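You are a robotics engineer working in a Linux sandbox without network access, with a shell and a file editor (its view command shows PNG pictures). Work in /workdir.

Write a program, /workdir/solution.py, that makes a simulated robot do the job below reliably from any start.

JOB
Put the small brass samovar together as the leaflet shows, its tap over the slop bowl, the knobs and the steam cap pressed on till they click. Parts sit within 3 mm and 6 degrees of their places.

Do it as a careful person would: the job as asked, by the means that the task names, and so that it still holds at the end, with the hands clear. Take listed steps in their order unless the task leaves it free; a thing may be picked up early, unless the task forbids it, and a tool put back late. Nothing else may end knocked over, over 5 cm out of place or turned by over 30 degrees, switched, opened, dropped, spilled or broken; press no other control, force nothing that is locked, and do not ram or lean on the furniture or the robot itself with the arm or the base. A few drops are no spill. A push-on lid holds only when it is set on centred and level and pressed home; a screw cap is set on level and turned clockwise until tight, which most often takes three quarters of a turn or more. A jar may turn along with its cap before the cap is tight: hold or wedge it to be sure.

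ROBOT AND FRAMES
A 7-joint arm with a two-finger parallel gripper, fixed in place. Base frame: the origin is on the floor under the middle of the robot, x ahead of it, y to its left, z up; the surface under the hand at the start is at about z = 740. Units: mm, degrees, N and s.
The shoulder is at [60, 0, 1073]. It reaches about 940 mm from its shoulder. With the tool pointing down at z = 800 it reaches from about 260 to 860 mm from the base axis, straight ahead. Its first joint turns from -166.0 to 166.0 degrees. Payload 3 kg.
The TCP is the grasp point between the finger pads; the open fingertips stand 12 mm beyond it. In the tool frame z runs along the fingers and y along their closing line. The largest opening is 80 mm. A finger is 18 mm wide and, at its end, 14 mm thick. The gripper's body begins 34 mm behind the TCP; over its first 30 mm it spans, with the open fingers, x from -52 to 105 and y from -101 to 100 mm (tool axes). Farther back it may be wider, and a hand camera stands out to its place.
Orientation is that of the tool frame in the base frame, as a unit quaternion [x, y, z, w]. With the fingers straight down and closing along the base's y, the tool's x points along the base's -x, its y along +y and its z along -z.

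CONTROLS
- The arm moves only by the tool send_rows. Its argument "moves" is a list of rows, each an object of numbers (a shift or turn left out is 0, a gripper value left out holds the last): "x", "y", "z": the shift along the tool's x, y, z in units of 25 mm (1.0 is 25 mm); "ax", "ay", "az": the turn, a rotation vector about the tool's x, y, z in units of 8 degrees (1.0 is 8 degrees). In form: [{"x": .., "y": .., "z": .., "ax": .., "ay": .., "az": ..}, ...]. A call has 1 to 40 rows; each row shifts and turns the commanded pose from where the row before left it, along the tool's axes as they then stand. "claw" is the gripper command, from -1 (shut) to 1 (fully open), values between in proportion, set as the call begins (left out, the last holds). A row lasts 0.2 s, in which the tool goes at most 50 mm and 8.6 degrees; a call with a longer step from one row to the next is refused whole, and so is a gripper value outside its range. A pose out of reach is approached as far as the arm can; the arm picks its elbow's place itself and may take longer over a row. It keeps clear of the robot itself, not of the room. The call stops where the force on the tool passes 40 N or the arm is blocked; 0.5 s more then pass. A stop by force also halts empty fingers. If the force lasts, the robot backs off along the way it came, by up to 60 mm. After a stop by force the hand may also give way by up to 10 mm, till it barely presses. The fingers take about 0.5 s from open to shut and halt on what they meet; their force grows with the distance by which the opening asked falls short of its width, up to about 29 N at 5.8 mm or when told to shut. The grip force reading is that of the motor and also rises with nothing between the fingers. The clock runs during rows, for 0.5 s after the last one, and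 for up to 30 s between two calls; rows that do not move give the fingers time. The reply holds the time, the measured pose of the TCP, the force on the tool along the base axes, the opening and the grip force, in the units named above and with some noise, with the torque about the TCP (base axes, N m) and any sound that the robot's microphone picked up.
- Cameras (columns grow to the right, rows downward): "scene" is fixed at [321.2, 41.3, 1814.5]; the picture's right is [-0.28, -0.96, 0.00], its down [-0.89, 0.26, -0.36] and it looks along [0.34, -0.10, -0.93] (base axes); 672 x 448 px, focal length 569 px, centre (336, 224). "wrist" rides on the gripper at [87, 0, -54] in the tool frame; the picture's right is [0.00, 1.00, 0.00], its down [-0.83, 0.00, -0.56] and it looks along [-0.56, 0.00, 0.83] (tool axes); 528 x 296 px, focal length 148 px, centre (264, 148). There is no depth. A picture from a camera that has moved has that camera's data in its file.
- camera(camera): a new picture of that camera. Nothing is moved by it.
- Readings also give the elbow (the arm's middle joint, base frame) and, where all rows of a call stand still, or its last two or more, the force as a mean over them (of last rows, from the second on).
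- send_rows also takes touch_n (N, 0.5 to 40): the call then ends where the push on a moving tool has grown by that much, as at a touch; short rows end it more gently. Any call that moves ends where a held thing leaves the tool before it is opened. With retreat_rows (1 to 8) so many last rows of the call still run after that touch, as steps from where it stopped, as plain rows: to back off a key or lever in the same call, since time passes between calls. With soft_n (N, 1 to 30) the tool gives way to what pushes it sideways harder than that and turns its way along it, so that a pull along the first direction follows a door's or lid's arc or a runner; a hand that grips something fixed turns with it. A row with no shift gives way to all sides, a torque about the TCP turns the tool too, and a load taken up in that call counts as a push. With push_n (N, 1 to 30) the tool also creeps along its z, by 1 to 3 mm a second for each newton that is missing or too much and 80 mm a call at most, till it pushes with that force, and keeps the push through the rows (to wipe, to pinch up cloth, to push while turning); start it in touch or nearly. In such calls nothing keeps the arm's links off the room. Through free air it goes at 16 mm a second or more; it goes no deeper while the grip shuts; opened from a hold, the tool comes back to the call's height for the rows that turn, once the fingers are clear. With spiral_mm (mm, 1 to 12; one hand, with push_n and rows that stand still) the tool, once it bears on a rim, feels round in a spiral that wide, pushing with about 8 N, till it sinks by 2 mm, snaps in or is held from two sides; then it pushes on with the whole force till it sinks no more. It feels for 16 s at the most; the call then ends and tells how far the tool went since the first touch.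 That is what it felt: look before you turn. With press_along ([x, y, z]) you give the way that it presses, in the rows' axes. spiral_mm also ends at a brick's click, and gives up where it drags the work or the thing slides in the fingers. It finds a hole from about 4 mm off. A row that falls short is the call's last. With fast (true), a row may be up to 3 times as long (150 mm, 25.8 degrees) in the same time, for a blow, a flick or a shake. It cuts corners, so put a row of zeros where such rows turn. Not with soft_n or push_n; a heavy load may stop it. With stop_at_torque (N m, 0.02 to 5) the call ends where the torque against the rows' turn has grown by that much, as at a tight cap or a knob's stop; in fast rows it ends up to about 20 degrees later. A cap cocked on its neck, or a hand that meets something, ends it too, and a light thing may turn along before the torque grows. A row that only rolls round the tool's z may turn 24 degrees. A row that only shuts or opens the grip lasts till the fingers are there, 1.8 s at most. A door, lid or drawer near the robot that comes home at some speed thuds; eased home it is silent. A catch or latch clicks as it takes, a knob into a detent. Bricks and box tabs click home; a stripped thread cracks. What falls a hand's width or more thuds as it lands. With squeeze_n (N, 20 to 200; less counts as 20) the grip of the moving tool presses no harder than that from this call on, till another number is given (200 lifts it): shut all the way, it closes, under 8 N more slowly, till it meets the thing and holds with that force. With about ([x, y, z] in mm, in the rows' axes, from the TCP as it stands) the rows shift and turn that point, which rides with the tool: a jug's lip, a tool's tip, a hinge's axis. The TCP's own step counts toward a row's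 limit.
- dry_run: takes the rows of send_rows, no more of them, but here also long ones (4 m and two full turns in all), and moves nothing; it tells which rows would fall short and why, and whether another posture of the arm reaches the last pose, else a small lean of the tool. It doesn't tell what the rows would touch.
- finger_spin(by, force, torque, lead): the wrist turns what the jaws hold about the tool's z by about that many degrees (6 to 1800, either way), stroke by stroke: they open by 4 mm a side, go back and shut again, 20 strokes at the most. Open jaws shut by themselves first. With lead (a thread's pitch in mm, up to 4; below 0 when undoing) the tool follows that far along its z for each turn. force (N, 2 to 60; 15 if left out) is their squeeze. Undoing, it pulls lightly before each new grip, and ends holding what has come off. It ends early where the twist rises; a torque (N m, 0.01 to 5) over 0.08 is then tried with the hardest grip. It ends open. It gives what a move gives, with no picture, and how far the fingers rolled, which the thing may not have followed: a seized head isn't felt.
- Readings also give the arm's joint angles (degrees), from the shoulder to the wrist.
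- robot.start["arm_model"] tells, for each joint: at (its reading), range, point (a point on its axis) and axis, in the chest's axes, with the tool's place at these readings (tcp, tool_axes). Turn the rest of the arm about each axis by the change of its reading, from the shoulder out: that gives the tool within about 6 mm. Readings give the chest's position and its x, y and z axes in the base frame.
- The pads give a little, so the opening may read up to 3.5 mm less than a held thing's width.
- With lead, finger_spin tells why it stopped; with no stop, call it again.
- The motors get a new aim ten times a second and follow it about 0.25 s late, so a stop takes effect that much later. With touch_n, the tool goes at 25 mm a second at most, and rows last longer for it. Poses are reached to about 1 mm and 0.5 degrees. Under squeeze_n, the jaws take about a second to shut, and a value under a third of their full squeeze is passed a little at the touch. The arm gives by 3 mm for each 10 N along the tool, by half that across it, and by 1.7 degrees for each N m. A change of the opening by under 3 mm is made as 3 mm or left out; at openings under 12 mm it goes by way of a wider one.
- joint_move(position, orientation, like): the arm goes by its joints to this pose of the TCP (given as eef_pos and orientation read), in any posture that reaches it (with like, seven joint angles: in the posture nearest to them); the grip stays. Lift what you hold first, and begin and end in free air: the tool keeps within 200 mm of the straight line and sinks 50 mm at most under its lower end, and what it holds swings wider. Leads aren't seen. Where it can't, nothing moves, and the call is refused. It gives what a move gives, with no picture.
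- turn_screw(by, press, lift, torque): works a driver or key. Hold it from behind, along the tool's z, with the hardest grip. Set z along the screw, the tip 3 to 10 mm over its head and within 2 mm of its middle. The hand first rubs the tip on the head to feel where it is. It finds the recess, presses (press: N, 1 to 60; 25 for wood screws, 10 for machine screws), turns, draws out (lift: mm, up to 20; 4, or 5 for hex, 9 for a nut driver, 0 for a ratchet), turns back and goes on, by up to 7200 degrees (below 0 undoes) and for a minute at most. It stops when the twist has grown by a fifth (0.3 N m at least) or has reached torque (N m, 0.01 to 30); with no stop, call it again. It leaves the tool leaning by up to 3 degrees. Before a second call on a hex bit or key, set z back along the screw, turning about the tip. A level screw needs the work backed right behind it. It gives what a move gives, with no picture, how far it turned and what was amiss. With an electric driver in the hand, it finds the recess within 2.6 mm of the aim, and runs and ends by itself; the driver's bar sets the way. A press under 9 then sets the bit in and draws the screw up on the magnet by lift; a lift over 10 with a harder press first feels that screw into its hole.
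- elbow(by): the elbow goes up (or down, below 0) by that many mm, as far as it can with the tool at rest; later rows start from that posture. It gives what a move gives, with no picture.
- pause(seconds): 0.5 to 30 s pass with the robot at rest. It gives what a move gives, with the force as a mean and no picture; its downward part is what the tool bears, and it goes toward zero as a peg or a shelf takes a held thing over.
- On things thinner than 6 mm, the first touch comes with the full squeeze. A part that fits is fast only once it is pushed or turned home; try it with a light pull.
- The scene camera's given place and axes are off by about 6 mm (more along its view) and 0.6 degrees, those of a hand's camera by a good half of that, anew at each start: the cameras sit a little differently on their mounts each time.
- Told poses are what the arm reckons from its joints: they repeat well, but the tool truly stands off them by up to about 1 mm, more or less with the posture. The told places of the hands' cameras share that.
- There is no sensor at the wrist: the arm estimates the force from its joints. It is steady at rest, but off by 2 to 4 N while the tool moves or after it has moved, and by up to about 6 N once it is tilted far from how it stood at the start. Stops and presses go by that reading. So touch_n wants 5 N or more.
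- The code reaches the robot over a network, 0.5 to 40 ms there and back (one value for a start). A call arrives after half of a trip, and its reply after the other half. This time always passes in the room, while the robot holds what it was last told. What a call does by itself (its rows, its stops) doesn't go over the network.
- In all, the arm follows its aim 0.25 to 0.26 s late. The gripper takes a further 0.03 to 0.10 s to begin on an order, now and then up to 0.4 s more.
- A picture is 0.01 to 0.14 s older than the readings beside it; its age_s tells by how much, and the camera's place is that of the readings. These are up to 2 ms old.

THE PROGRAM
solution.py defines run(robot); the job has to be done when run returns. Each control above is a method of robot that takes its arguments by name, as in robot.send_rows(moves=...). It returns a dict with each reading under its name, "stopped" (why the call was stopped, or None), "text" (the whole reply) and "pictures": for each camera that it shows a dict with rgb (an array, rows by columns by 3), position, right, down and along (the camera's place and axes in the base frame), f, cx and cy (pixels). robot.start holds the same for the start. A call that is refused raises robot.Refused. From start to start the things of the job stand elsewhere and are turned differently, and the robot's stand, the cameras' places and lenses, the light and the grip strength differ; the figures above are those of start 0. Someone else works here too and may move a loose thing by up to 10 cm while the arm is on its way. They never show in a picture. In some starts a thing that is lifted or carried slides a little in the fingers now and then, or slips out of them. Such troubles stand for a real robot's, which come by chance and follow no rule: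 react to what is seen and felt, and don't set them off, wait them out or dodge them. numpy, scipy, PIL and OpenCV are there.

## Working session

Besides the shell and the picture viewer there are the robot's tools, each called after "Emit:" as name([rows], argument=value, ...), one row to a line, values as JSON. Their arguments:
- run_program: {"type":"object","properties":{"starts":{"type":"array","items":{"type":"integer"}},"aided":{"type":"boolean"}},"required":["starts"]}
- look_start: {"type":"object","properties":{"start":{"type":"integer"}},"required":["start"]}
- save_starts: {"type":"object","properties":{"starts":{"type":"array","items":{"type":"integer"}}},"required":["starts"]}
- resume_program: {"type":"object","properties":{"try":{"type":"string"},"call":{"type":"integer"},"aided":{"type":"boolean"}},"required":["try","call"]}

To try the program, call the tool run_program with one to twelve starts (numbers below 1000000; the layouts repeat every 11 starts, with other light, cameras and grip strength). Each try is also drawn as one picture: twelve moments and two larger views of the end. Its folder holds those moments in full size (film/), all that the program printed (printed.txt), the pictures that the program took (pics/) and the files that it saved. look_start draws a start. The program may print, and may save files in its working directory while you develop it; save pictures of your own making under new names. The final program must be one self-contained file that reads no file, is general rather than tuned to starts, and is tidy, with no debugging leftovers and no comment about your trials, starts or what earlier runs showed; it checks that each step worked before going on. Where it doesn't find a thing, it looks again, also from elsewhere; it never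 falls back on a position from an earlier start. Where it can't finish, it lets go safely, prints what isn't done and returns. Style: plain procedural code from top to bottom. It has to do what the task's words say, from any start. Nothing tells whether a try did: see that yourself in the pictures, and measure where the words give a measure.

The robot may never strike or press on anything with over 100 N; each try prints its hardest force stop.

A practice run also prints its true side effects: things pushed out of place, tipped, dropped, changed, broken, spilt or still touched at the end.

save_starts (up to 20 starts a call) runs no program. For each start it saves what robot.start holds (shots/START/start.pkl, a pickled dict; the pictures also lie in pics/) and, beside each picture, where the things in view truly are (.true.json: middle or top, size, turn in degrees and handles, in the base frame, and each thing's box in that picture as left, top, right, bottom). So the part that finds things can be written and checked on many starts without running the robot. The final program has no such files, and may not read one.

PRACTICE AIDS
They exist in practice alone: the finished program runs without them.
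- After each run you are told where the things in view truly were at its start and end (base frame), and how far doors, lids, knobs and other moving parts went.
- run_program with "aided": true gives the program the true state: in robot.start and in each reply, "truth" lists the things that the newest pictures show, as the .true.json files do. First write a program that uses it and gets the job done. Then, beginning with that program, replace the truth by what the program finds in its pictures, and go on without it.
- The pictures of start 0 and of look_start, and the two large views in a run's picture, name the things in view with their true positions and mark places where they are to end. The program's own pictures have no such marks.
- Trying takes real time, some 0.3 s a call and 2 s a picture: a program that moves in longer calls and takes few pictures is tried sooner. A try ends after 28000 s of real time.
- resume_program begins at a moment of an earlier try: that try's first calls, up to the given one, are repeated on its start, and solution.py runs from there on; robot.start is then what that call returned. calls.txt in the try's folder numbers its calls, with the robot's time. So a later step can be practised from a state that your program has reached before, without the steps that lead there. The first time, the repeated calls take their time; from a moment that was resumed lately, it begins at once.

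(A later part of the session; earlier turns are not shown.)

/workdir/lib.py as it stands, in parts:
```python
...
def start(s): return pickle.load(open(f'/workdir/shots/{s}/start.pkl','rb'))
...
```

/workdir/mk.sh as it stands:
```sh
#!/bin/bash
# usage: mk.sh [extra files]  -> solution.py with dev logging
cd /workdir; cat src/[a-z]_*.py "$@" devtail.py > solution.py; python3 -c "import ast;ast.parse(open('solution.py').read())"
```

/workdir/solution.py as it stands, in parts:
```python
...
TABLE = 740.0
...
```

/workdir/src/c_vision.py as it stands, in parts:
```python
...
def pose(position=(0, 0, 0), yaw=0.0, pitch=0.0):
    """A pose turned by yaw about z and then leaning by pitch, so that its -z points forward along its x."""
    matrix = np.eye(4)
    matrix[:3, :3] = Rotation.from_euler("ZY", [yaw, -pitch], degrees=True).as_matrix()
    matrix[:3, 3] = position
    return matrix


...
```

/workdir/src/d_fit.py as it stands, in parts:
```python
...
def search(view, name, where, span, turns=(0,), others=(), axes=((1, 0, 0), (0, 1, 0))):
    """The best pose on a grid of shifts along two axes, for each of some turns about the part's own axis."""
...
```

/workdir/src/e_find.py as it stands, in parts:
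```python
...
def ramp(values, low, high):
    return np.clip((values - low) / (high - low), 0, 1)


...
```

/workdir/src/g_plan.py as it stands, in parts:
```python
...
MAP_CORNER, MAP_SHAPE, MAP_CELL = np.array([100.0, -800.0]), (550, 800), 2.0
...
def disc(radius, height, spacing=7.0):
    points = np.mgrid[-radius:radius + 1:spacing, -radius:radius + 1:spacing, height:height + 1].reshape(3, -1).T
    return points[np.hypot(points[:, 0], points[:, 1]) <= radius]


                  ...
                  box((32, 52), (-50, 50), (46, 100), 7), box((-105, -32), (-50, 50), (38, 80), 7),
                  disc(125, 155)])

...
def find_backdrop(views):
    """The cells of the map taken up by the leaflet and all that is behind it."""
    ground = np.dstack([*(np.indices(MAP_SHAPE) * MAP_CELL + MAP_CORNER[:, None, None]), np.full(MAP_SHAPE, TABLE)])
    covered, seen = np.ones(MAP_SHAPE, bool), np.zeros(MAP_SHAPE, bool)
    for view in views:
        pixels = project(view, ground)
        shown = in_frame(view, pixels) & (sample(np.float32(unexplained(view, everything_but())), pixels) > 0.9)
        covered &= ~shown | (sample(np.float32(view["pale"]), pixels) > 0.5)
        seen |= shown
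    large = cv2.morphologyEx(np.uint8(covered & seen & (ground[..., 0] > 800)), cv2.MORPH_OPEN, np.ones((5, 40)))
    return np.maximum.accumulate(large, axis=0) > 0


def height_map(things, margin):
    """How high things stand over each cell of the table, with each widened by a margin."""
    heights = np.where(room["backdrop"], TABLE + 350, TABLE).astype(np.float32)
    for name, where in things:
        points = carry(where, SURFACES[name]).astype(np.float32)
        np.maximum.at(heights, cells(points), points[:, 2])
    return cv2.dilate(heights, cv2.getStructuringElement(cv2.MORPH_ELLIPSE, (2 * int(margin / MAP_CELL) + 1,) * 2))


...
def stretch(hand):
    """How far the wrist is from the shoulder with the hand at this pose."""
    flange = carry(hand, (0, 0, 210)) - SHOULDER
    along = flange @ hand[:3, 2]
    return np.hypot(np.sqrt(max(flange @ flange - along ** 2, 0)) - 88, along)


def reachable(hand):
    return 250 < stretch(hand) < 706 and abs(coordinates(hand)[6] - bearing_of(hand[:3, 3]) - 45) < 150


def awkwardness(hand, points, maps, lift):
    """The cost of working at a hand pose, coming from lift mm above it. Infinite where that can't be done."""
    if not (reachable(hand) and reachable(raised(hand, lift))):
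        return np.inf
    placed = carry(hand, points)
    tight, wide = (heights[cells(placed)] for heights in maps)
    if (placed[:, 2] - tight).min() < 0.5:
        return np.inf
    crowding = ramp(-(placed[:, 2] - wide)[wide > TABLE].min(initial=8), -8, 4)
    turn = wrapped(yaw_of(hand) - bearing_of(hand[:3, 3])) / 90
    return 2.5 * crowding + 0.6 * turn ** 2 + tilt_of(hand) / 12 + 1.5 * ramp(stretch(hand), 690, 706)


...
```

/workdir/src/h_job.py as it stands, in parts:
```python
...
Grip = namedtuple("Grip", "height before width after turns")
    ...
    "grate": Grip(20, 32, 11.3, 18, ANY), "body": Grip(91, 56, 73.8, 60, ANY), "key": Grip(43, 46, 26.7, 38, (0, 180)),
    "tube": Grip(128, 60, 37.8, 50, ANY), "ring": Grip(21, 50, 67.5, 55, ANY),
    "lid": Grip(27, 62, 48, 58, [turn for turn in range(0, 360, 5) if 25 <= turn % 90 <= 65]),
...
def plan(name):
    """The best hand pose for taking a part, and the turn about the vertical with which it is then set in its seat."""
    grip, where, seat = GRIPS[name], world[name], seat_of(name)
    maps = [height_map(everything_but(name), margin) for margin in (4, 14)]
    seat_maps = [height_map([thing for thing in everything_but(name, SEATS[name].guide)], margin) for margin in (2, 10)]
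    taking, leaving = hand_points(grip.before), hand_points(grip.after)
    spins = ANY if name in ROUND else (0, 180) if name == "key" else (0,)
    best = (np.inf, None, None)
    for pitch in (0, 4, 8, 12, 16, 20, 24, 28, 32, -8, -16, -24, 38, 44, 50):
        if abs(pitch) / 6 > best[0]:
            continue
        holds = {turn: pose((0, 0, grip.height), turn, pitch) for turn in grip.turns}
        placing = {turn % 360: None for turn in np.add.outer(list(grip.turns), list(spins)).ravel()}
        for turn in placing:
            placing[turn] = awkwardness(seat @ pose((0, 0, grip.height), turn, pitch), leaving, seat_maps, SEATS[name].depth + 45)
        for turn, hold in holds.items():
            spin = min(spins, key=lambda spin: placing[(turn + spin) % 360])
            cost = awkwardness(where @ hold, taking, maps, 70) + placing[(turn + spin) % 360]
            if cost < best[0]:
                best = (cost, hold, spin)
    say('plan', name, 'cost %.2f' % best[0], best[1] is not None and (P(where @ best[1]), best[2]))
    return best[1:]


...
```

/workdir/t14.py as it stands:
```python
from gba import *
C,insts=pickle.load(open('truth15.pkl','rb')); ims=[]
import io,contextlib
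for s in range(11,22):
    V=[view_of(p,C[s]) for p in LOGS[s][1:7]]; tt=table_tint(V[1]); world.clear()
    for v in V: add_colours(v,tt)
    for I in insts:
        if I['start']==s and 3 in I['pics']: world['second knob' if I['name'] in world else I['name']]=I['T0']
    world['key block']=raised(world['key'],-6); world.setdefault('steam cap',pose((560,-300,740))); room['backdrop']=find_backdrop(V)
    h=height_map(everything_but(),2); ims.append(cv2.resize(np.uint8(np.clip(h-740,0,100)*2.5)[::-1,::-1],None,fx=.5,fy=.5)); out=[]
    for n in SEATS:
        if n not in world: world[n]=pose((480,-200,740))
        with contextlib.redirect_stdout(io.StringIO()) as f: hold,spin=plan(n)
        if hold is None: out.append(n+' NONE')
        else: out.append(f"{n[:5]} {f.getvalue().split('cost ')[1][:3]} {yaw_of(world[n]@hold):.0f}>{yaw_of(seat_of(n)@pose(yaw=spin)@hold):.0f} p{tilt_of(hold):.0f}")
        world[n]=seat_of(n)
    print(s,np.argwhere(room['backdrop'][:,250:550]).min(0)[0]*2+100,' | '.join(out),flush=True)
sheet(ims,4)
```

View /workdir/pics/a.png

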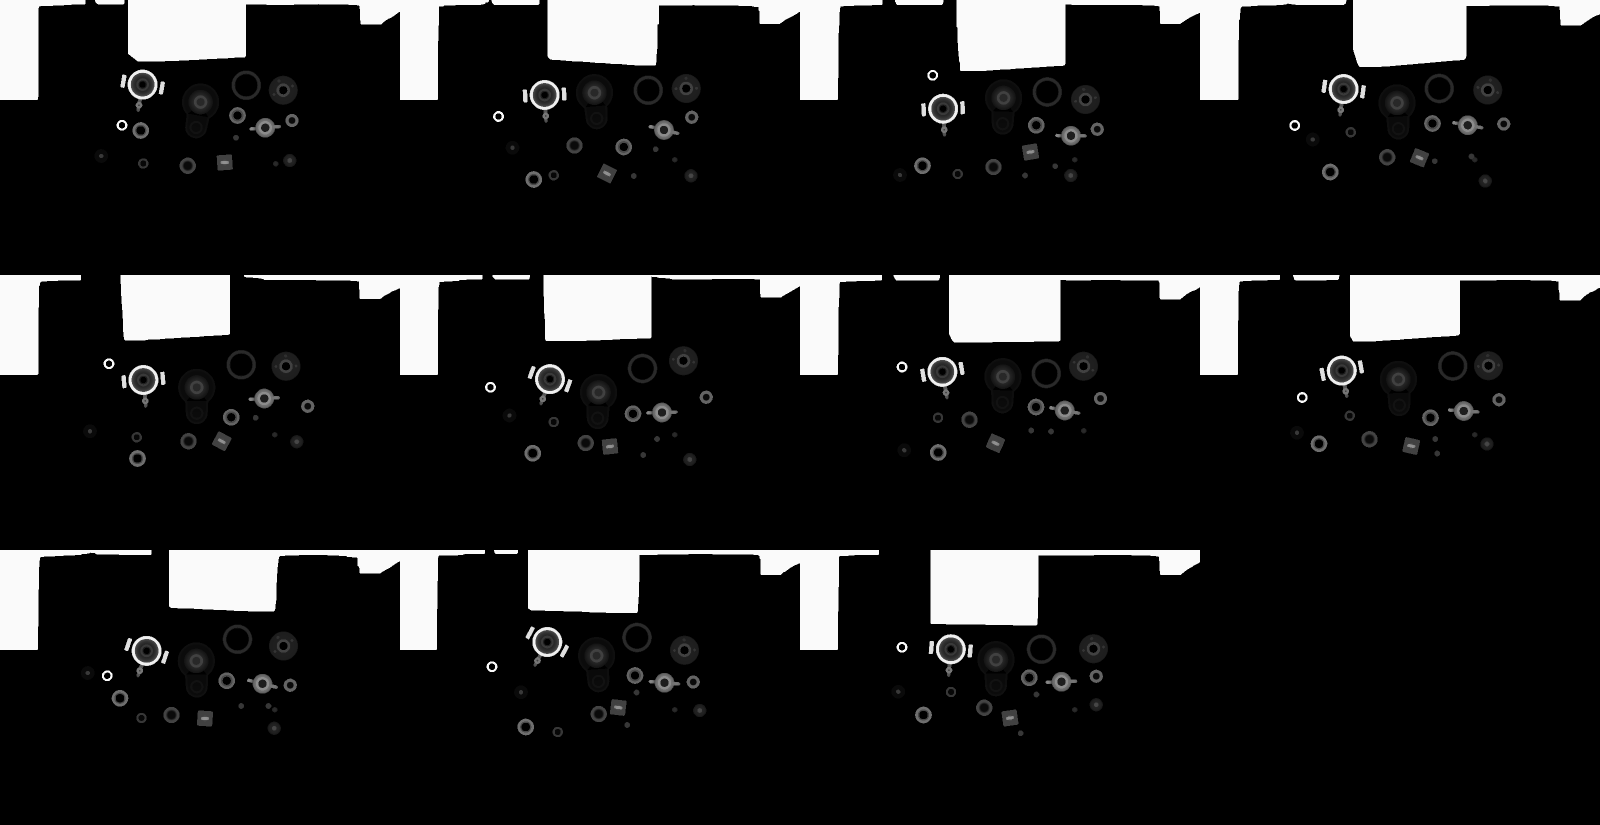

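```bash
cd /workdir; cat > ed.py <<'EOF'
def edit(f,*pairs):
    s=open(f).read()
    for a,b in pairs:
        assert s.count(a)==1,(s.count(a),a)
        s=s.replace(a,b)
    open(f,'w').write(s)
def swap(f,name,new):
    import re
    s=open(f).read(); m=re.search(r'^def '+name+r'\(.*?(?=^\S|\Z)',s.replace('\ndef '+name+'(','\ndef '+name+'('),re.S|re.M)
    a=s.index('def '+name+'('); m=re.search(r'\n\n\n|\Z',s[a:]); s=s[:a]+new.strip('\n')+s[a+m.start():]
    open(f,'w').write(s if s.endswith('\n') else s+'\n')
EOF
python3 - <<'EOF'
from ed import *
edit('src/g_plan.py',('disc(125, 155)','disc(65, 100)'),
 ('"""The cells of the map taken up by the leaflet and all that is behind it."""','"""The heights of a map that holds the leaflet alone, as a steep slope that rises from its foot."""'),
 ('    return np.maximum.accumulate(large, axis=0) > 0','    behind = np.maximum.accumulate(large, axis=0).cumsum(axis=0) * MAP_CELL\n    return np.float32(TABLE + np.where(behind > 0, np.minimum(15 + 3.5 * behind, 350), 0))'),
 ('np.where(room["backdrop"], TABLE + 350, TABLE).astype(np.float32)','room["backdrop"].copy()'),
 ('stretch(hand) < 706','stretch(hand) < 710'),('ramp(stretch(hand), 690, 706)','ramp(stretch(hand), 694, 710)'))
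edit('src/h_job.py',('Grip(21, 50','Grip(22, 50'),('32, -8, -16, -24, 38, 44, 50)','32, 38, 44, 50, -8, -16, -24, -32, -40)'),
 ('awkwardness(seat @ pose((0, 0, grip.height), turn, pitch)','awkwardness(seat @ pose((0, 0, grip.height + 2), turn, pitch)'))
EOF
sed -i "s/np.argwhere(room\['backdrop'\]\[:,250:550\])/np.argwhere(room['backdrop'][:,250:550]>741)/" t14.py; OMP_NUM_THREADS=1 python3 t14.py | tr '|' '\n' | grep -v ' p0' | tr '\n' '|'; ./mk.sh
```

```text
 colla 2.1 71>5 p12 | body 2.6 5>5 p16 | ring 7.2 135>-40 p16 | lid 8.8 -30>-65 p20 | crown 1.2 76>5 p4 | body 0.6 3>5 p4 | ring 3.9 -21>5 p8 | lid 8.4 -44>-40 p28 | steam 1.3 -30>5 p8 | sieve 0.6 -27>5 p4 | china 0.6 -44>5 p4| tube 5.6 19>-2 p32 | ring 4.8 53>-2 p4 | lid 5.3 -20>-32 p8 | steam 0.6 -30>-2 p4 | grate 0.6 38>3 p4 | body 1.9 7>18 p8 | ring 5.8 125>3 p8 | lid 10. -40>-22 p24 | tube 4.5 27>-0 p24 | ring 3.8 -12>0 p8 | lid 9.6 -28>-30 p20 | tube 1.9 32>-2 p8 | ring 3.1 -14>-2 p4 | lid 8.4 -33>-27 p28 | tube 4.6 28>-1 p24 | lid 7.1 -48>-26 p24 | body 0.6 11>2 p4 | ring 4.0 -18>2 p8 | lid 7.4 -26>-28 p28 | grate 8.4 -47>1 p28 | ring 3.8 -3>1 p8 | lid 5.5 -22>-54 p16 | crown 0.8 38>1 p4 | body 1.1 2>34 p4 | tube 0.8 28>4 p4 | ring 6.0 141>4 p8 | lid 5.3 -28>-26 p8 | tube 3.3 23>-0 p20 | lid 6.4 -50>-60 p20 | crown 0.8 43>-0 p4 |
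```

Emit:
run_program(starts=[4], aided=true)

```text
start 4: the program crashed; ended at 2 s after 2 calls; force stops 0; side effects: none; picture: runs/016_start4/film.png
truly, at the start (base frame, mm): samovar stand middle [713.0, 12.0, 753.0], turned -90.0 degrees; slop bowl middle [534.0, 45.0, 753.0], turned -121.0 degrees; ash cup middle [550.0, 252.0, 751.0], turned -117.0 degrees; draught collar middle [465.0, 249.0, 762.0], turned -129.0 degrees; fire grate middle [574.0, 439.0, 751.0], turned -67.0 degrees; samovar body middle [753.0, 223.0, 788.0], turned -85.0 degrees; fire tube middle [844.0, 363.0, 808.0], turned -93.0 degrees; tap key middle [534.0, -88.0, 772.0], turned -118.0 degrees; rim ring middle [840.0, -166.0, 748.0], turned -87.0 degrees; brass lid middle [834.0, -345.0, 753.0], turned -88.0 degrees; samovar crown middle [630.0, -126.0, 760.0], turned -60.0 degrees; flowered teapot middle [705.0, -258.0, 768.0], turned -87.0 degrees; leaf sieve middle [674.0, -432.0, 760.0], turned -105.0 degrees; china lid middle [532.0, -388.0, 754.0], turned -84.0 degrees; lid knob middle [628.0, -224.0, 751.0], turned -82.0 degrees; lid knob middle [484.0, -168.0, 751.0], turned -109.0 degrees
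truly, at the end (base frame, mm): samovar stand middle [713.0, 12.0, 753.0], turned -90.0 degrees; slop bowl middle [534.0, 45.0, 753.0], turned -121.0 degrees; ash cup middle [550.0, 252.0, 751.0], turned -117.0 degrees; draught collar middle [465.0, 249.0, 762.0], turned -129.0 degrees; fire grate middle [574.0, 439.0, 751.0], turned -67.0 degrees; samovar body middle [753.0, 223.0, 788.0], turned -85.0 degrees; fire tube middle [844.0, 363.0, 808.0], turned -93.0 degrees; tap key middle [534.0, -88.0, 772.0], turned -118.0 degrees; rim ring middle [840.0, -166.0, 748.0], turned -87.0 degrees; brass lid middle [834.0, -345.0, 753.0], turned -88.0 degrees; samovar crown middle [630.0, -126.0, 760.0], turned -60.0 degrees; flowered teapot middle [705.0, -258.0, 768.0], turned -87.0 degrees; leaf sieve middle [674.0, -432.0, 760.0], turned -105.0 degrees; china lid middle [532.0, -388.0, 754.0], turned -84.0 degrees; lid knob middle [628.0, -224.0, 751.0], turned -82.0 degrees; lid knob middle [484.0, -168.0, 751.0], turned -109.0 degrees
Traceback (most recent call last):
  File "solution.py", line 1180, in run
    try: _run(Logged(robot))
         ~~~~^^^^^^^^^^^^^^^
  File "solution.py", line 1127, in run
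    survey(robot)
    ~~~~~~^^^^^^^
  File "solution.py", line 919, in survey
    views.append(look(robot))
                 ~~~~^^^^^^^
  File "solution.py", line 736, in look
    reply = robot.camera(camera="wrist")
  File "solution.py", line 1169, in call
    p = dict(r['pictures'][kw['camera']]); p['rgb'] = cv2.imencode('.png', np.asarray(p['rgb'], np.uint8))[1]; note(r)
                                                                                                               ~~~~^^^
  File "solution.py", line 669, in note
    hand[:3, :3] = Rotation.from_quat(reply["orientation"]).as_matrix()
                                      ~~~~~^^^^^^^^^^^^^^^
KeyError: 'orientation'
```

```bash
cd /workdir; ls; cat mk.sh; wc -l src/*.py devtail.py dev.py; cat src/a_head.py src/b_models.py
```

```text
ba.py
base0.py
corr.pkl
dev.py
devtail.py
ed.py
gb2.py
gba.py
gba1.pkl
gba2.pkl
gba3.pkl
grid.py
lib.py
mk.sh
ml.py
mont.py
mounts.pkl
o1.txt
o2.txt
pics
runs
sheet.py
shots
solution.py
src
start0
t1.py
t10.py
t11.py
t12.py
t13.py
t14.py
t2.py
t3.py
t4.py
t5.py
t6.py
t7.py
t8.py
t9.py
truth15.pkl
x0.py
x1.py
x2.py
#!/bin/bash
# usage: mk.sh [extra files]  -> solution.py with dev logging
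cd /workdir; cat src/[a-z]_*.py "$@" devtail.py > solution.py; python3 -c "import ast;ast.parse(open('solution.py').read())"
   12 src/a_head.py
  113 src/b_models.py
  191 src/c_vision.py
  130 src/d_fit.py
  191 src/e_find.py
  106 src/f_motion.py
  127 src/g_plan.py
  270 src/h_job.py
   44 devtail.py
   52 dev.py
 1236 total
"""Assemble the small brass samovar in the order of its leaflet.

Every part is modelled as a few solids of revolution. The models are fitted to the edges in the
pictures: to find a part, to see how it lies in the fingers, and to check that it sits in its place.
Poses are 4 x 4 matrices in the base frame; lengths are in mm, angles in degrees.
"""
from collections import namedtuple

import cv2
import numpy as np
from scipy.spatial.transform import Rotation

# ---------------------------------------------------------------- the parts
# A part's frame has its origin under its axis and z up; in the finished samovar its x points to the back.

TABLE = 740.0
BOWL_RING = (-103.2, 0.0)
TAP = (-84.0, 0.0)
PINS = ((0.0, 40.7), (0.0, -40.7))
VENT = (40.7, 0.0)


def solid(colour, profile, origin=(0, 0, 0), axis=(0, 0, 1), arc=(0, 360), square=False):
    """A solid of revolution from its section, a list of (radius, height) running anticlockwise."""
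    section = np.array(profile, float)
    frame = np.eye(4)
    frame[:3, :3] = Rotation.align_vectors([axis], [(0, 0, 1)])[0].as_matrix()
    frame[:3, 3] = origin
    filled = np.zeros((int(section[:, 1].max() * 4) + 8, int(section[:, 0].max() * 4) + 8), np.uint8)
    widened = np.where(section[:, :1] > 0, section, section - (2, 0))
    cv2.fillPoly(filled, [np.round((widened * 4 + (0, 3)) * 16).astype(np.int32)], 1, shift=4)
    filled = cv2.erode(filled, np.ones((5, 5), np.uint8)).astype(bool)
    return {"colour": colour, "section": section, "frame": frame, "filled": filled, "arc": arc, "square": square}


def rod(colour, start, end, radius):
    axis = np.subtract(end, start)
    length = np.linalg.norm(axis)
    return solid(colour, [(0, 0), (radius, 0), (radius, length), (0, length)], start, axis / length)


def bent_rod(colour, points, radius):
    return [rod(colour, a, b, radius) for a, b in zip(points, points[1:])]


MODELS = {
    "stand": [
        solid("brass", [(0, 0), (69.7, 0), (71.4, 6.1), (66, 4.5), (0, 4.5)], arc=(-141, 141)),
        solid("brass", [(0, 0), (45.2, 0), (46.1, 7.9), (24.6, 16), (23.4, 26.1), (18.6, 24.8), (18.5, 16),
                        (0, 16)]),
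        solid("brass", [(0, 0), (39.7, 0), (40.4, 6.7), (36, 4.5), (0, 4.5)], (*BOWL_RING, 0), arc=(90, 270)),
        solid("brass", [(21.1, 1), (24.1, 1), (23.2, 7.5), (21.2, 7.5)], (*BOWL_RING, 0)),
        rod("brass", (-58, 42, 4.7), (-102, 39.7, 4.7), 1.3), rod("brass", (-58, -42, 4.7), (-102, -39.7, 4.7), 1.3)],
    "slop bowl": [solid("brass", [(0, 0), (19.6, 0), (20.5, 7), (29.1, 25), (29.6, 27), (25.7, 27), (17.2, 4), (0, 4)])],
    "ash cup": [solid("dark", [(0, 0), (17, 0), (18, 1.5), (18, 22), (15, 22), (15, 3), (0, 3)])],
    "collar": [solid("brass", [(24.6, 0), (29.5, 0), (28.6, 5), (28.6, 42), (29.6, 42), (30.2, 44), (25.4, 44),
                               (25.5, 29), (20, 29), (20, 26), (24.5, 24)])],
    "grate": [solid("dark", [(0, 0), (24.3, 0), (24.3, 4), (6, 4), (6, 21), (4, 23), (0, 23)])],
    "body": [
        solid("brass", [(16, 0), (24.7, 0), (24.7, 9.5), (33, 12), (42, 17), (49.4, 23.8), (54.3, 34), (56.4, 45),
                        (57.2, 56), (57, 68), (56.6, 79), (54.2, 92), (55.2, 96), (51, 96), (50.4, 80), (53.5, 56),
                        (52, 40), (48, 29), (41, 21), (32, 16), (23, 14), (22, 23), (20, 23), (20, 12), (15.5, 12)]),
        solid("brass", [(0, 16), (9, 21), (10.3, 47.2), (6.8, 47.2), (6, 26), (0, 26)], (*TAP, 0)),
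        rod("brass", (-50, 0, 30), (-78, 0, 30), 5),
        *bent_rod("brass", [(-92, 0, 30), (-101, 0, 29.5), (-104.5, 0, 24), (-104.5, 0, 9.5)], 4),
        rod("dark", (-23, 78, 84), (23, 78, 84), 5.8), rod("dark", (-23, -78, 84), (23, -78, 84), 5.8)],
    "tube": [solid("copper", [(15.7, 0), (18.7, 0), (18.7, 137), (15.7, 137)])],
    "key": [
        solid("brass", [(0, 0), (4.3, 0), (5.5, 2), (5.5, 20), (9, 20), (9, 23), (5, 25), (0, 25)]),
        rod("brass", (-3, 0, 38.2), (3, 0, 38.2), 13.6)],
    "key block": [solid("wood", [(0, 0), (39, 0), (39, 26), (0, 26)], square=True)],
    "ring": [solid("brass", [(47.5, 0), (49.7, 1), (49.7, 7), (55.9, 7.2), (56.4, 8.6), (53.3, 9.8), (54.4, 17),
                             (49.1, 16.2), (49.8, 9.6), (46.9, 8.9)])],
    "lid": [
        solid("brass", [(45, 0), (48.7, 1), (48.7, 7), (55.3, 7), (54.6, 8.7), (52.2, 12), (28, 12.8), (23.6, 14.6),
                        (24, 26.2), (19.1, 26.2), (19.8, 7), (45, 7)]),
        rod("brass", (*PINS[0], 10), (*PINS[0], 21), 2.8), rod("brass", (*PINS[1], 10), (*PINS[1], 21), 2.8),
        solid("brass", [(2, 10), (3.6, 10), (3.6, 19), (2, 19)], (*VENT, 0))],
    "knob": [solid("dark", [(3.7, 0), (7.5, 0), (7.1, 5), (8.8, 13), (8.8, 18), (6.9, 22), (0, 22), (0, 12), (3.7, 12)])],
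    "steam cap": [solid("brass", [(5, 0), (7.7, 0), (8, 13.2), (3, 17), (0, 17), (0, 11), (5, 11)])],
    "crown": [solid("brass", [(20, 0), (22.9, 0), (22.8, 19.5), (29.4, 25.7), (30.2, 40), (26.8, 40), (26.3, 29.4),
                              (19.3, 29.4)])],
    "teapot": [
        solid("white", [(0, 0), (24.5, 0), (24.5, 10), (31, 16), (35.3, 22), (36.6, 28), (35.2, 34), (32.4, 41), (26, 46),
                        (23.5, 47.5), (23.7, 56), (20, 56), (19.5, 46), (32, 30), (22, 12), (0, 12)]),
        *bent_rod("white", [(0, 32, 22.3), (0, 44.7, 27.3), (0, 50.2, 43.5), (0, 57.5, 51.4)], 4),
        *bent_rod("white", [(0, -31, 41.5), (0, -49, 43.6), (0, -56.3, 37), (0, -56.5, 29.5), (0, -51.5, 23.5),
                            (0, -32, 20.5)], 4)],
    "sieve": [solid("white", [(0, 0), (15, 0), (17.2, 4), (18.5, 29), (22.8, 29), (23.3, 40), (17.5, 40), (15, 4), (0, 4)])],
    "china lid": [
        solid("white", [(0, 0), (15.5, 0), (16.5, 2), (16.5, 7), (23.1, 7), (23.6, 9), (17, 13), (6, 14.5), (0, 14.5)]),
        solid("red", [(0, 12), (5.5, 12), (7, 19), (7, 25), (4, 28), (0, 28)])],
}

MODELS["second knob"] = MODELS["knob"]
ROUND = [name for name in MODELS if name not in ("stand", "body", "key", "key block", "lid", "teapot")]

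# Straight edges of one finger and of the palm in the hand's frame, with y counted from the finger's pad.
GRIPPER_EDGES = np.array([
    [(-9, 14.5, -6), (-9, 14.5, 5)], [(-9, 9, -6), (-9, 9.2, 5)], [(-9, 0, -9.25), (-9, 6, -9.35)],
    [(-9, 17.2, 7.7), (-9, 25.3, 20)], [(-9, 26.5, 25), (-9, 26.4, 30)], [(9, 1.6, 5), (9, 6, 5.1)],
    [(-7, 7.3, 6.3), (7, 7.2, 6.45)], [(9, 9.3, 8.6), (9, 14.3, 17.8)], [(-13.9, -35, 34.2), (-13.9, 40, 34.1)]])


def surface(name, spacing=1.5):
    """Points all over a part's surface."""
    points = []
    for piece in MODELS[name]:
        section, (start, end) = piece["section"], np.radians(piece["arc"])
        for a, b in zip(section, np.roll(section, -1, axis=0)):
            for r, z in np.linspace(a, b, int(np.linalg.norm(b - a) / spacing) + 1, endpoint=False):
                turn = np.linspace(start, end, int(r * (end - start) / spacing) + 2)
                if piece["square"]:
                    r = r / np.sqrt(2) / np.maximum(abs(np.cos(turn)), abs(np.sin(turn)))
                circle = np.column_stack([r * np.cos(turn), r * np.sin(turn), z + 0 * turn])
                points.append(circle @ piece["frame"][:3, :3].T + piece["frame"][:3, 3])
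    if name == "stand":
        points.append(np.mgrid[-104:-56:spacing, -39:40:spacing, 4:5].reshape(3, -1).T)
    return np.vstack(points).astype(np.float32)


SURFACES = {name: surface(name) for name in MODELS}
EXTENTS = {name: np.linalg.norm(points, axis=1).max() for name, points in SURFACES.items()}
```

```bash
cd /workdir; cat src/c_vision.py src/d_fit.py
```

```text
# ---------------------------------------------------------------- poses and pictures

def pose(position=(0, 0, 0), yaw=0.0, pitch=0.0):
    """A pose turned by yaw about z and then leaning by pitch, so that its -z points forward along its x."""
    matrix = np.eye(4)
    matrix[:3, :3] = Rotation.from_euler("ZY", [yaw, -pitch], degrees=True).as_matrix()
    matrix[:3, 3] = position
    return matrix


def twist(step):
    """The small motion given by three shifts and a rotation vector."""
    matrix = np.eye(4)
    matrix[:3, :3] = Rotation.from_rotvec(step[3:], degrees=True).as_matrix()
    matrix[:3, 3] = step[:3]
    return matrix


def inverse(matrix):
    return np.linalg.inv(matrix)


def carry(matrix, points):
    return np.asarray(points, float) @ matrix[:3, :3].T + matrix[:3, 3]


def yaw_of(matrix):
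    return np.degrees(np.arctan2(-matrix[0, 1], matrix[1, 1]))


def tilt_of(matrix):
    return np.degrees(np.arccos(np.clip(matrix[2, 2], -1, 1)))


def wrapped(angle, period=360.0):
    return (angle + period / 2) % period - period / 2


def prepare(picture, correction, hand=None, opening=0.0):
    """A picture with its corrected camera pose and its colour gradients at twice the resolution."""
    told = np.eye(4)
    told[:3] = np.array([picture[key] for key in ("right", "down", "along", "position")]).T
    told[:3, :3] = Rotation.from_matrix(told[:3, :3]).as_matrix()
    rgb = np.asarray(picture["rgb"], np.float32) / 255
    gain = np.clip(0.36 / np.median(rgb[..., 1]), 0.7, 2.0)
    rough = np.log(cv2.GaussianBlur(rgb, (0, 0), 0.6) * gain + 0.12)
    channels = np.dstack([rough.mean(axis=2), 2.5 * (rough[..., 0] - rough[..., 1]), 1.6 * (rough[..., 2] - rough[..., 1])])
    fine = cv2.resize(channels.astype(np.float32), None, fx=2, fy=2, interpolation=cv2.INTER_CUBIC)
    gx, gy = cv2.Scharr(fine, -1, 1, 0, scale=1 / 16), cv2.Scharr(fine, -1, 0, 1, scale=1 / 16)
    tensor = np.dstack([(gx * gx - gy * gy).sum(axis=2), 2 * (gx * gy).sum(axis=2)])
    return {"told": told, "camera": told @ correction, "f": picture["f"], "rgb": rgb, "tensor": tensor,
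            "centre": np.array([picture["cx"], picture["cy"]]) - 0.5, "hand": hand, "opening": opening}


def project(view, points):
    local = carry(inverse(view["camera"]), points)
    return view["centre"] + view["f"] * local[..., :2] / np.maximum(local[..., 2:], 1.0)


def onto_plane(view, pixels, height):
    """Where the rays through these pixels meet a level plane."""
    flat = (np.asarray(pixels, float) - view["centre"]) / view["f"]
    rays = np.concatenate([flat, np.ones_like(flat[..., :1])], axis=-1) @ view["camera"][:3, :3].T
    eye = view["camera"][:3, 3]
    return eye + rays * (height - eye[2]) / np.minimum(rays[..., 2:], -1e-3)


def in_frame(view, pixels, margin=3):
    size = np.array(view["rgb"].shape[1::-1])
    return ((pixels > margin) & (pixels < size - 1 - margin)).all(axis=-1)


def sample(image, pixels):
    """Interpolated image values at an array of pixel positions of shape (rows, columns, 2)."""
    return cv2.remap(image, pixels.astype(np.float32), None, cv2.INTER_LINEAR)


def edge_strength(view, pixels, normals):
    """The colour change per pixel across the given normals, less the change along them."""
    tensor = sample(view["tensor"], pixels * 2 + 0.5)
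    nx, ny = normals[..., 0], normals[..., 1]
    return np.sqrt(np.maximum(tensor[..., 0] * (nx * nx - ny * ny) + tensor[..., 1] * 2 * nx * ny, 0))


# ---------------------------------------------------------------- what a model shows to a camera

def solid_edges(piece, eye, spacing):
    """Points along a solid's creases and outlines as seen from eye, with their tangents and outline flags."""
    section = piece["section"]
    eye = carry(inverse(piece["frame"]), eye)
    reach, bearing = np.hypot(eye[0], eye[1]), np.arctan2(eye[1], eye[0])
    sides = np.roll(section, -1, axis=0) - section
    lengths = np.linalg.norm(sides, axis=1)
    normals = np.stack([sides[:, 1], -sides[:, 0]], axis=1) / lengths[:, None]
    start, end = np.radians(piece["arc"])
    rows = []
    for i, (r, z) in enumerate(section):
        if r > 0:
            count = int(np.clip(r * (end - start) / spacing, 12, 120))
            a = start + (np.arange(count) + 0.5) * (end - start) / count
            facing = [n[0] * (reach * np.cos(a - bearing) - r) + n[1] * (eye[2] - z) > 0 for n in normals[[i - 1, i]]]
            outline = facing[0] != facing[1]
            keep = outline | (facing[0] & (normals[i - 1] @ normals[i] < 0.8))
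            rows.append(np.stack([r * np.cos(a), r * np.sin(a), z + 0 * a, -np.sin(a), np.cos(a), 0 * a, outline], 1)[keep])
        along = normals[i, 0] * reach
        offset = normals[i, 0] * r + normals[i, 1] * (z - eye[2])
        if abs(offset) < abs(along) and r + section[(i + 1) % len(section), 0] > 0 and end - start > 6:
            count = max(1, round(lengths[i] / spacing))
            rr, zz = (section[i] + sides[i] * ((np.arange(count) + 0.5) / count)[:, None]).T
            dr, dz = sides[i] / lengths[i]
            for a in bearing + np.arccos(offset / along) * np.array([-1, 1]):
                rest = np.tile([dr * np.cos(a), dr * np.sin(a), dz, 1], (count, 1))
                rows.append(np.column_stack([rr * np.cos(a), rr * np.sin(a), zz, rest]))
    rows = np.vstack(rows)
    return carry(piece["frame"], rows[:, :3]), rows[:, 3:6] @ piece["frame"][:3, :3].T, rows[:, 6] > 0


def hidden(view, points, things):
    """Which points the given (name, pose) pairs or the gripper hide from the camera."""
    rays = view["camera"][:3, 3] - points
    distances = np.linalg.norm(rays, axis=1, keepdims=True)
    rays = rays / distances
    covered = np.zeros(len(points), bool)
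    for name, where in things:
        offsets = where[:3, 3] - points
        along = np.maximum((offsets * rays).sum(axis=1), 0)
        if not len(points) or ((offsets ** 2).sum(axis=1) - along ** 2).min() > EXTENTS[name] ** 2:
            continue
        for piece in MODELS[name]:
            into = inverse(where @ piece["frame"])
            origins, directions = carry(into, points), rays @ into[:3, :3].T
            radius, height = piece["section"].max(axis=0)
            middle = (np.array([0, 0, height / 2]) - origins)
            nearest = (middle * directions).sum(axis=1)
            half = np.sqrt(np.maximum(radius ** 2 + height ** 2 / 4 - (middle ** 2).sum(axis=1) + nearest ** 2, 0))
            test = np.flatnonzero((half > 0) & (nearest + half > 0) & ~covered)
            first, last = np.maximum(nearest - half, 0.3)[test, None], (nearest + half)[test, None]
            steps = first + (last - first) * np.linspace(0, 1, int(np.hypot(2 * radius, height) / 1.5) + 4)
            x, y, z = (origins[test, k, None] + steps * directions[test, k, None] for k in range(3))
            rows = np.clip(z * 4 + 3.5, 0, piece["filled"].shape[0] - 1).astype(int)
            columns = np.minimum(np.hypot(x, y) * 4 + 0.5, piece["filled"].shape[1] - 1).astype(int)
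            covered[test] = piece["filled"][rows, columns].any(axis=1)
    if view["hand"] is not None:
        into = inverse(view["hand"])
        eye, ends = carry(into, view["camera"][:3, 3]), carry(into, points)
        for plane in (-10.0, -5.0, 0.0, 5.0, 10.0):
            share = (plane - eye[0]) / np.where(abs(ends[:, 0] - eye[0]) > 1e-6, ends[:, 0] - eye[0], 1e-6)
            _, y, z = (eye + share[:, None] * (ends - eye)).T
            beyond = abs(y) - view["opening"] / 2
            flare = np.clip((z - 5) * 0.68, 0, 12.5)
            finger = (z > -10.5) & (beyond > np.minimum(flare, 3) - 1.0) & (beyond < 15.5 + flare)
            covered |= (share > 0) & (share < 1.03) & (finger | ((z > 31) & (abs(y) < 105)))
    return covered


def visible_edges(view, name, where, others=(), first=0):
    """A model's edge points that the camera sees: points and tangents in its own frame, and outline flags."""
    eye = view["camera"][:3, 3]
    spacing = 1.5 * np.linalg.norm(eye - where[:3, 3]) / view["f"]
    found = [solid_edges(piece, carry(inverse(where), eye), spacing) for piece in MODELS[name][first:]]
    points, tangents, outline = (np.concatenate(column) for column in zip(*found))
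    placed = carry(where, points)
    keep = in_frame(view, project(view, placed))
    keep[keep] = ~hidden(view, placed[keep], [(name, where), *others])
    return points[keep], tangents[keep], outline[keep]


def pixels_and_normals(view, where, points, tangents):
    pixels = project(view, carry(where, points))
    along = project(view, carry(where, points + 0.1 * tangents)) - pixels
    along /= np.linalg.norm(along, axis=1, keepdims=True) + 1e-9
    return pixels, along[:, ::-1] * (1, -1)


def nearest_edges(view, pixels, normals, reach):
    """How far along its normal the nearest picture edge lies from each pixel, and that edge's strength."""
    offsets = np.arange(-int(reach * 4) - 1, int(reach * 4) + 2) / 4
    profile = edge_strength(view, pixels[:, None] + offsets[:, None] * normals[:, None], normals[:, None])
    before, middle, after = profile[:, :-2], profile[:, 1:-1], profile[:, 2:]
    merit = ((middle > before) & (middle >= after)) * np.sqrt(middle) * np.exp(-(offsets[1:-1] / reach) ** 2 * 1.5)
    rows, best = np.arange(len(pixels)), merit.argmax(axis=1)
    a, b, c = before[rows, best], middle[rows, best], after[rows, best]
    shift = offsets[best + 1] + 0.125 * (a - c) / np.minimum(a - 2 * b + c, -1e-9)
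    found = merit[rows, best] > 0
    return np.where(found, shift, 0), np.where(found, b, 0)


def clarity(strength):
    """An edge's strength on a scale from 0 (grain) to 1 (plain to see)."""
    return strength ** 2 / (strength ** 2 + 0.05 ** 2)

# ---------------------------------------------------------------- fitting a model to pictures

def edge_scores(view, poses, points, tangents):
    """How well the edge points match the picture for each of many poses that lie close together."""
    _, normals = pixels_and_normals(view, poses[len(poses) // 2], points, tangents)
    pixels = project(view, np.einsum("kij,nj->kni", poses[:, :3, :3], points) + poses[:, None, :3, 3])
    return np.sqrt(np.minimum(edge_strength(view, pixels, normals), 0.25)).mean(axis=1)


def search(view, name, where, span, turns=(0,), others=(), axes=((1, 0, 0), (0, 1, 0))):
    """The best pose on a grid of shifts along two axes, for each of some turns about the part's own axis."""
    pixel = np.linalg.norm(view["camera"][:3, 3] - where[:3, 3]) / view["f"]
    count = int(span / pixel / 0.8) + 1
    grid = np.mgrid[-count:count + 1, -count:count + 1].reshape(2, -1).T * span / count
    best = (0.0, where)
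    for turn in turns:
        turned = where @ pose(yaw=turn)
        points, tangents, _ = visible_edges(view, name, turned, others)
        if len(points) < 8:
            continue
        every = len(points) // 350 + 1
        poses = np.repeat(turned[None], len(grid), axis=0)
        poses[:, :3, 3] += grid @ np.array(axes, float)
        scores = edge_scores(view, poses, points[::every], tangents[::every])
        if scores.max() > best[0]:
            best = (scores.max(), poses[scores.argmax()])
    return best[1]


def edge_equations(view, where, points, tangents, reach):
    """Each point's distance to its picture edge, that match's weight, and the distance's slope per mm of motion."""
    pixels, normals = pixels_and_normals(view, where, points, tangents)
    shift, strength = nearest_edges(view, pixels, normals, reach)
    local = carry(inverse(view["camera"]) @ where, points)
    slope = np.column_stack([normals, -(normals * local[:, :2]).sum(axis=1) / local[:, 2]]) * view["f"] / local[:, 2:]
    weight = clarity(strength) / (1 + (shift / (0.3 * reach)) ** 2) ** 2
    return shift, weight, slope @ view["camera"][:3, :3].T


def motion_slopes(slope, placed, frame):
    """Turn slopes per mm in the base frame into slopes per shift along, and degree about, the axes of a frame."""
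    slope = slope @ frame[:3, :3]
    return np.hstack([slope, np.radians(np.cross(carry(inverse(frame), placed), slope))])


def shift_onto_edges(views, things, freedom, pivot, others=(), reach=2.5):
    """The motion that pulls things, as one piece, onto the picture edges, and the share of their edges that match.
    Freedom is how far they may well be off: three shifts along the pivot's axes and three turns about them."""
    freedom, total = np.array(freedom, float), np.zeros(6)
    motion, match = np.eye(4), 0.0
    for number, reach in enumerate(np.geomspace(reach, 1.75, 16)):
        if number in (0, 8):
            moved = [(name, motion @ where) for name, where in things]
            seen = [(view, things[k][1], *visible_edges(view, *moved[k], [*moved[:k], *moved[k + 1:], *others])[:2])
                    for view in views for k in range(len(things))]
            seen = [entry for entry in seen if len(entry[2]) >= 8]
        if not seen:
            return motion, 0.0
        normal, right, weights = np.eye(6), -total.copy(), []
        for view, where, points, tangents in seen:
            shift, weight, slope = edge_equations(view, motion @ where, points, tangents, reach)
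            rows = motion_slopes(slope, carry(motion @ where, points), pivot) * freedom
            normal += rows.T @ (rows * weight[:, None])
            right += rows.T @ (shift * weight)
            weights.append(weight)
        total += 1.5 * np.linalg.solve(normal, right)
        motion = pivot @ twist(total * freedom) @ inverse(pivot)
        match = np.concatenate(weights).mean()
    return motion, match


def refine(views, name, where, freedom, others=(), pivot=None, reach=2.5):
    """One part's pose pulled onto the picture edges, and the share of its edges that match."""
    motion, match = shift_onto_edges(views, [(name, where)], freedom, where if pivot is None else pivot, others, reach)
    return motion @ where, match


def gripper_edges(opening):
    """Points along the edges of both fingers and the palm, and their tangents, in the hand's frame."""
    starts, ends = (GRIPPER_EDGES + (0, opening / 2, 0)).transpose(1, 0, 2)
    points = np.linspace(starts, ends, 10).reshape(-1, 3)
    tangents = np.tile((ends - starts) / np.linalg.norm(ends - starts, axis=1, keepdims=True), (10, 1))
    return np.vstack([points, points * (1, -1, 1)]), np.vstack([tangents, tangents * (1, -1, 1)])


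def rough_mount(views):
    """The shift of the wrist camera from its told place that lays the gripper's edges onto the pictures."""
    points, tangents = gripper_edges(views[0]["opening"])
    shifts = np.mgrid[-9:9.1:0.75, -9:9.1:0.75, -14:14.1:1].reshape(3, -1).T
    scores = 0
    for view in views:
        hands = np.repeat(view["hand"][None], len(shifts), axis=0)
        hands[:, :3, 3] -= shifts @ view["told"][:3, :3].T
        scores = scores + edge_scores({**view, "camera": view["told"]}, hands, points[::2], tangents[::2])
    return pose(shifts[scores.argmax()])


def fit_mount(views, mount, things=()):
    """The wrist camera's offset from its told place, from the gripper's edges and those of things on the table."""
    names, poses = [name for name, _ in things], [where for _, where in things]
    freedom = np.array([4, 4, 4, 0.4, 0.4, 0.4] + [5, 5, 3] * len(things))
    seen = [(view, None, *gripper_edges(view["opening"])) for view in views]
    seen += [(view, k, *visible_edges(view, name, where, things[:k] + things[k + 1:])[:2])
             for view in views for k, (name, where) in enumerate(things)]
    for reach in np.geomspace(3.5, 1.75, 30):
        normal, right = np.eye(len(freedom)), np.zeros(len(freedom))
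        right[3:6] = -Rotation.from_matrix(mount[:3, :3]).as_rotvec(degrees=True) / freedom[3:6]
        for view, k, points, tangents in seen:
            if len(points) < 8:
                continue
            view["camera"] = view["told"] @ mount
            where = view["hand"] if k is None else poses[k]
            shift, weight, slope = edge_equations(view, where, points, tangents, reach)
            rows = np.zeros((len(points), len(freedom)))
            rows[:, :6] = -motion_slopes(slope, carry(where, points), view["camera"])
            if k is not None:
                rows[:, 6 + 3 * k:9 + 3 * k] = motion_slopes(slope, carry(where, points), where)[:, [0, 1, 5]]
                rows[:, 8 + 3 * k] *= names[k] not in ROUND
                weight = weight * 0.3
            rows *= freedom
            normal += rows.T @ (rows * weight[:, None])
            right += rows.T @ (shift * weight)
        step = 1.5 * np.linalg.solve(normal, right) * freedom
        mount = mount @ twist(step[:6])
        poses = [where @ pose((x, y, 0), turn) for where, (x, y, turn) in zip(poses, step[6:].reshape(-1, 3))]
    for view in views:
        view["camera"] = view["told"] @ mount
    return mount
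```

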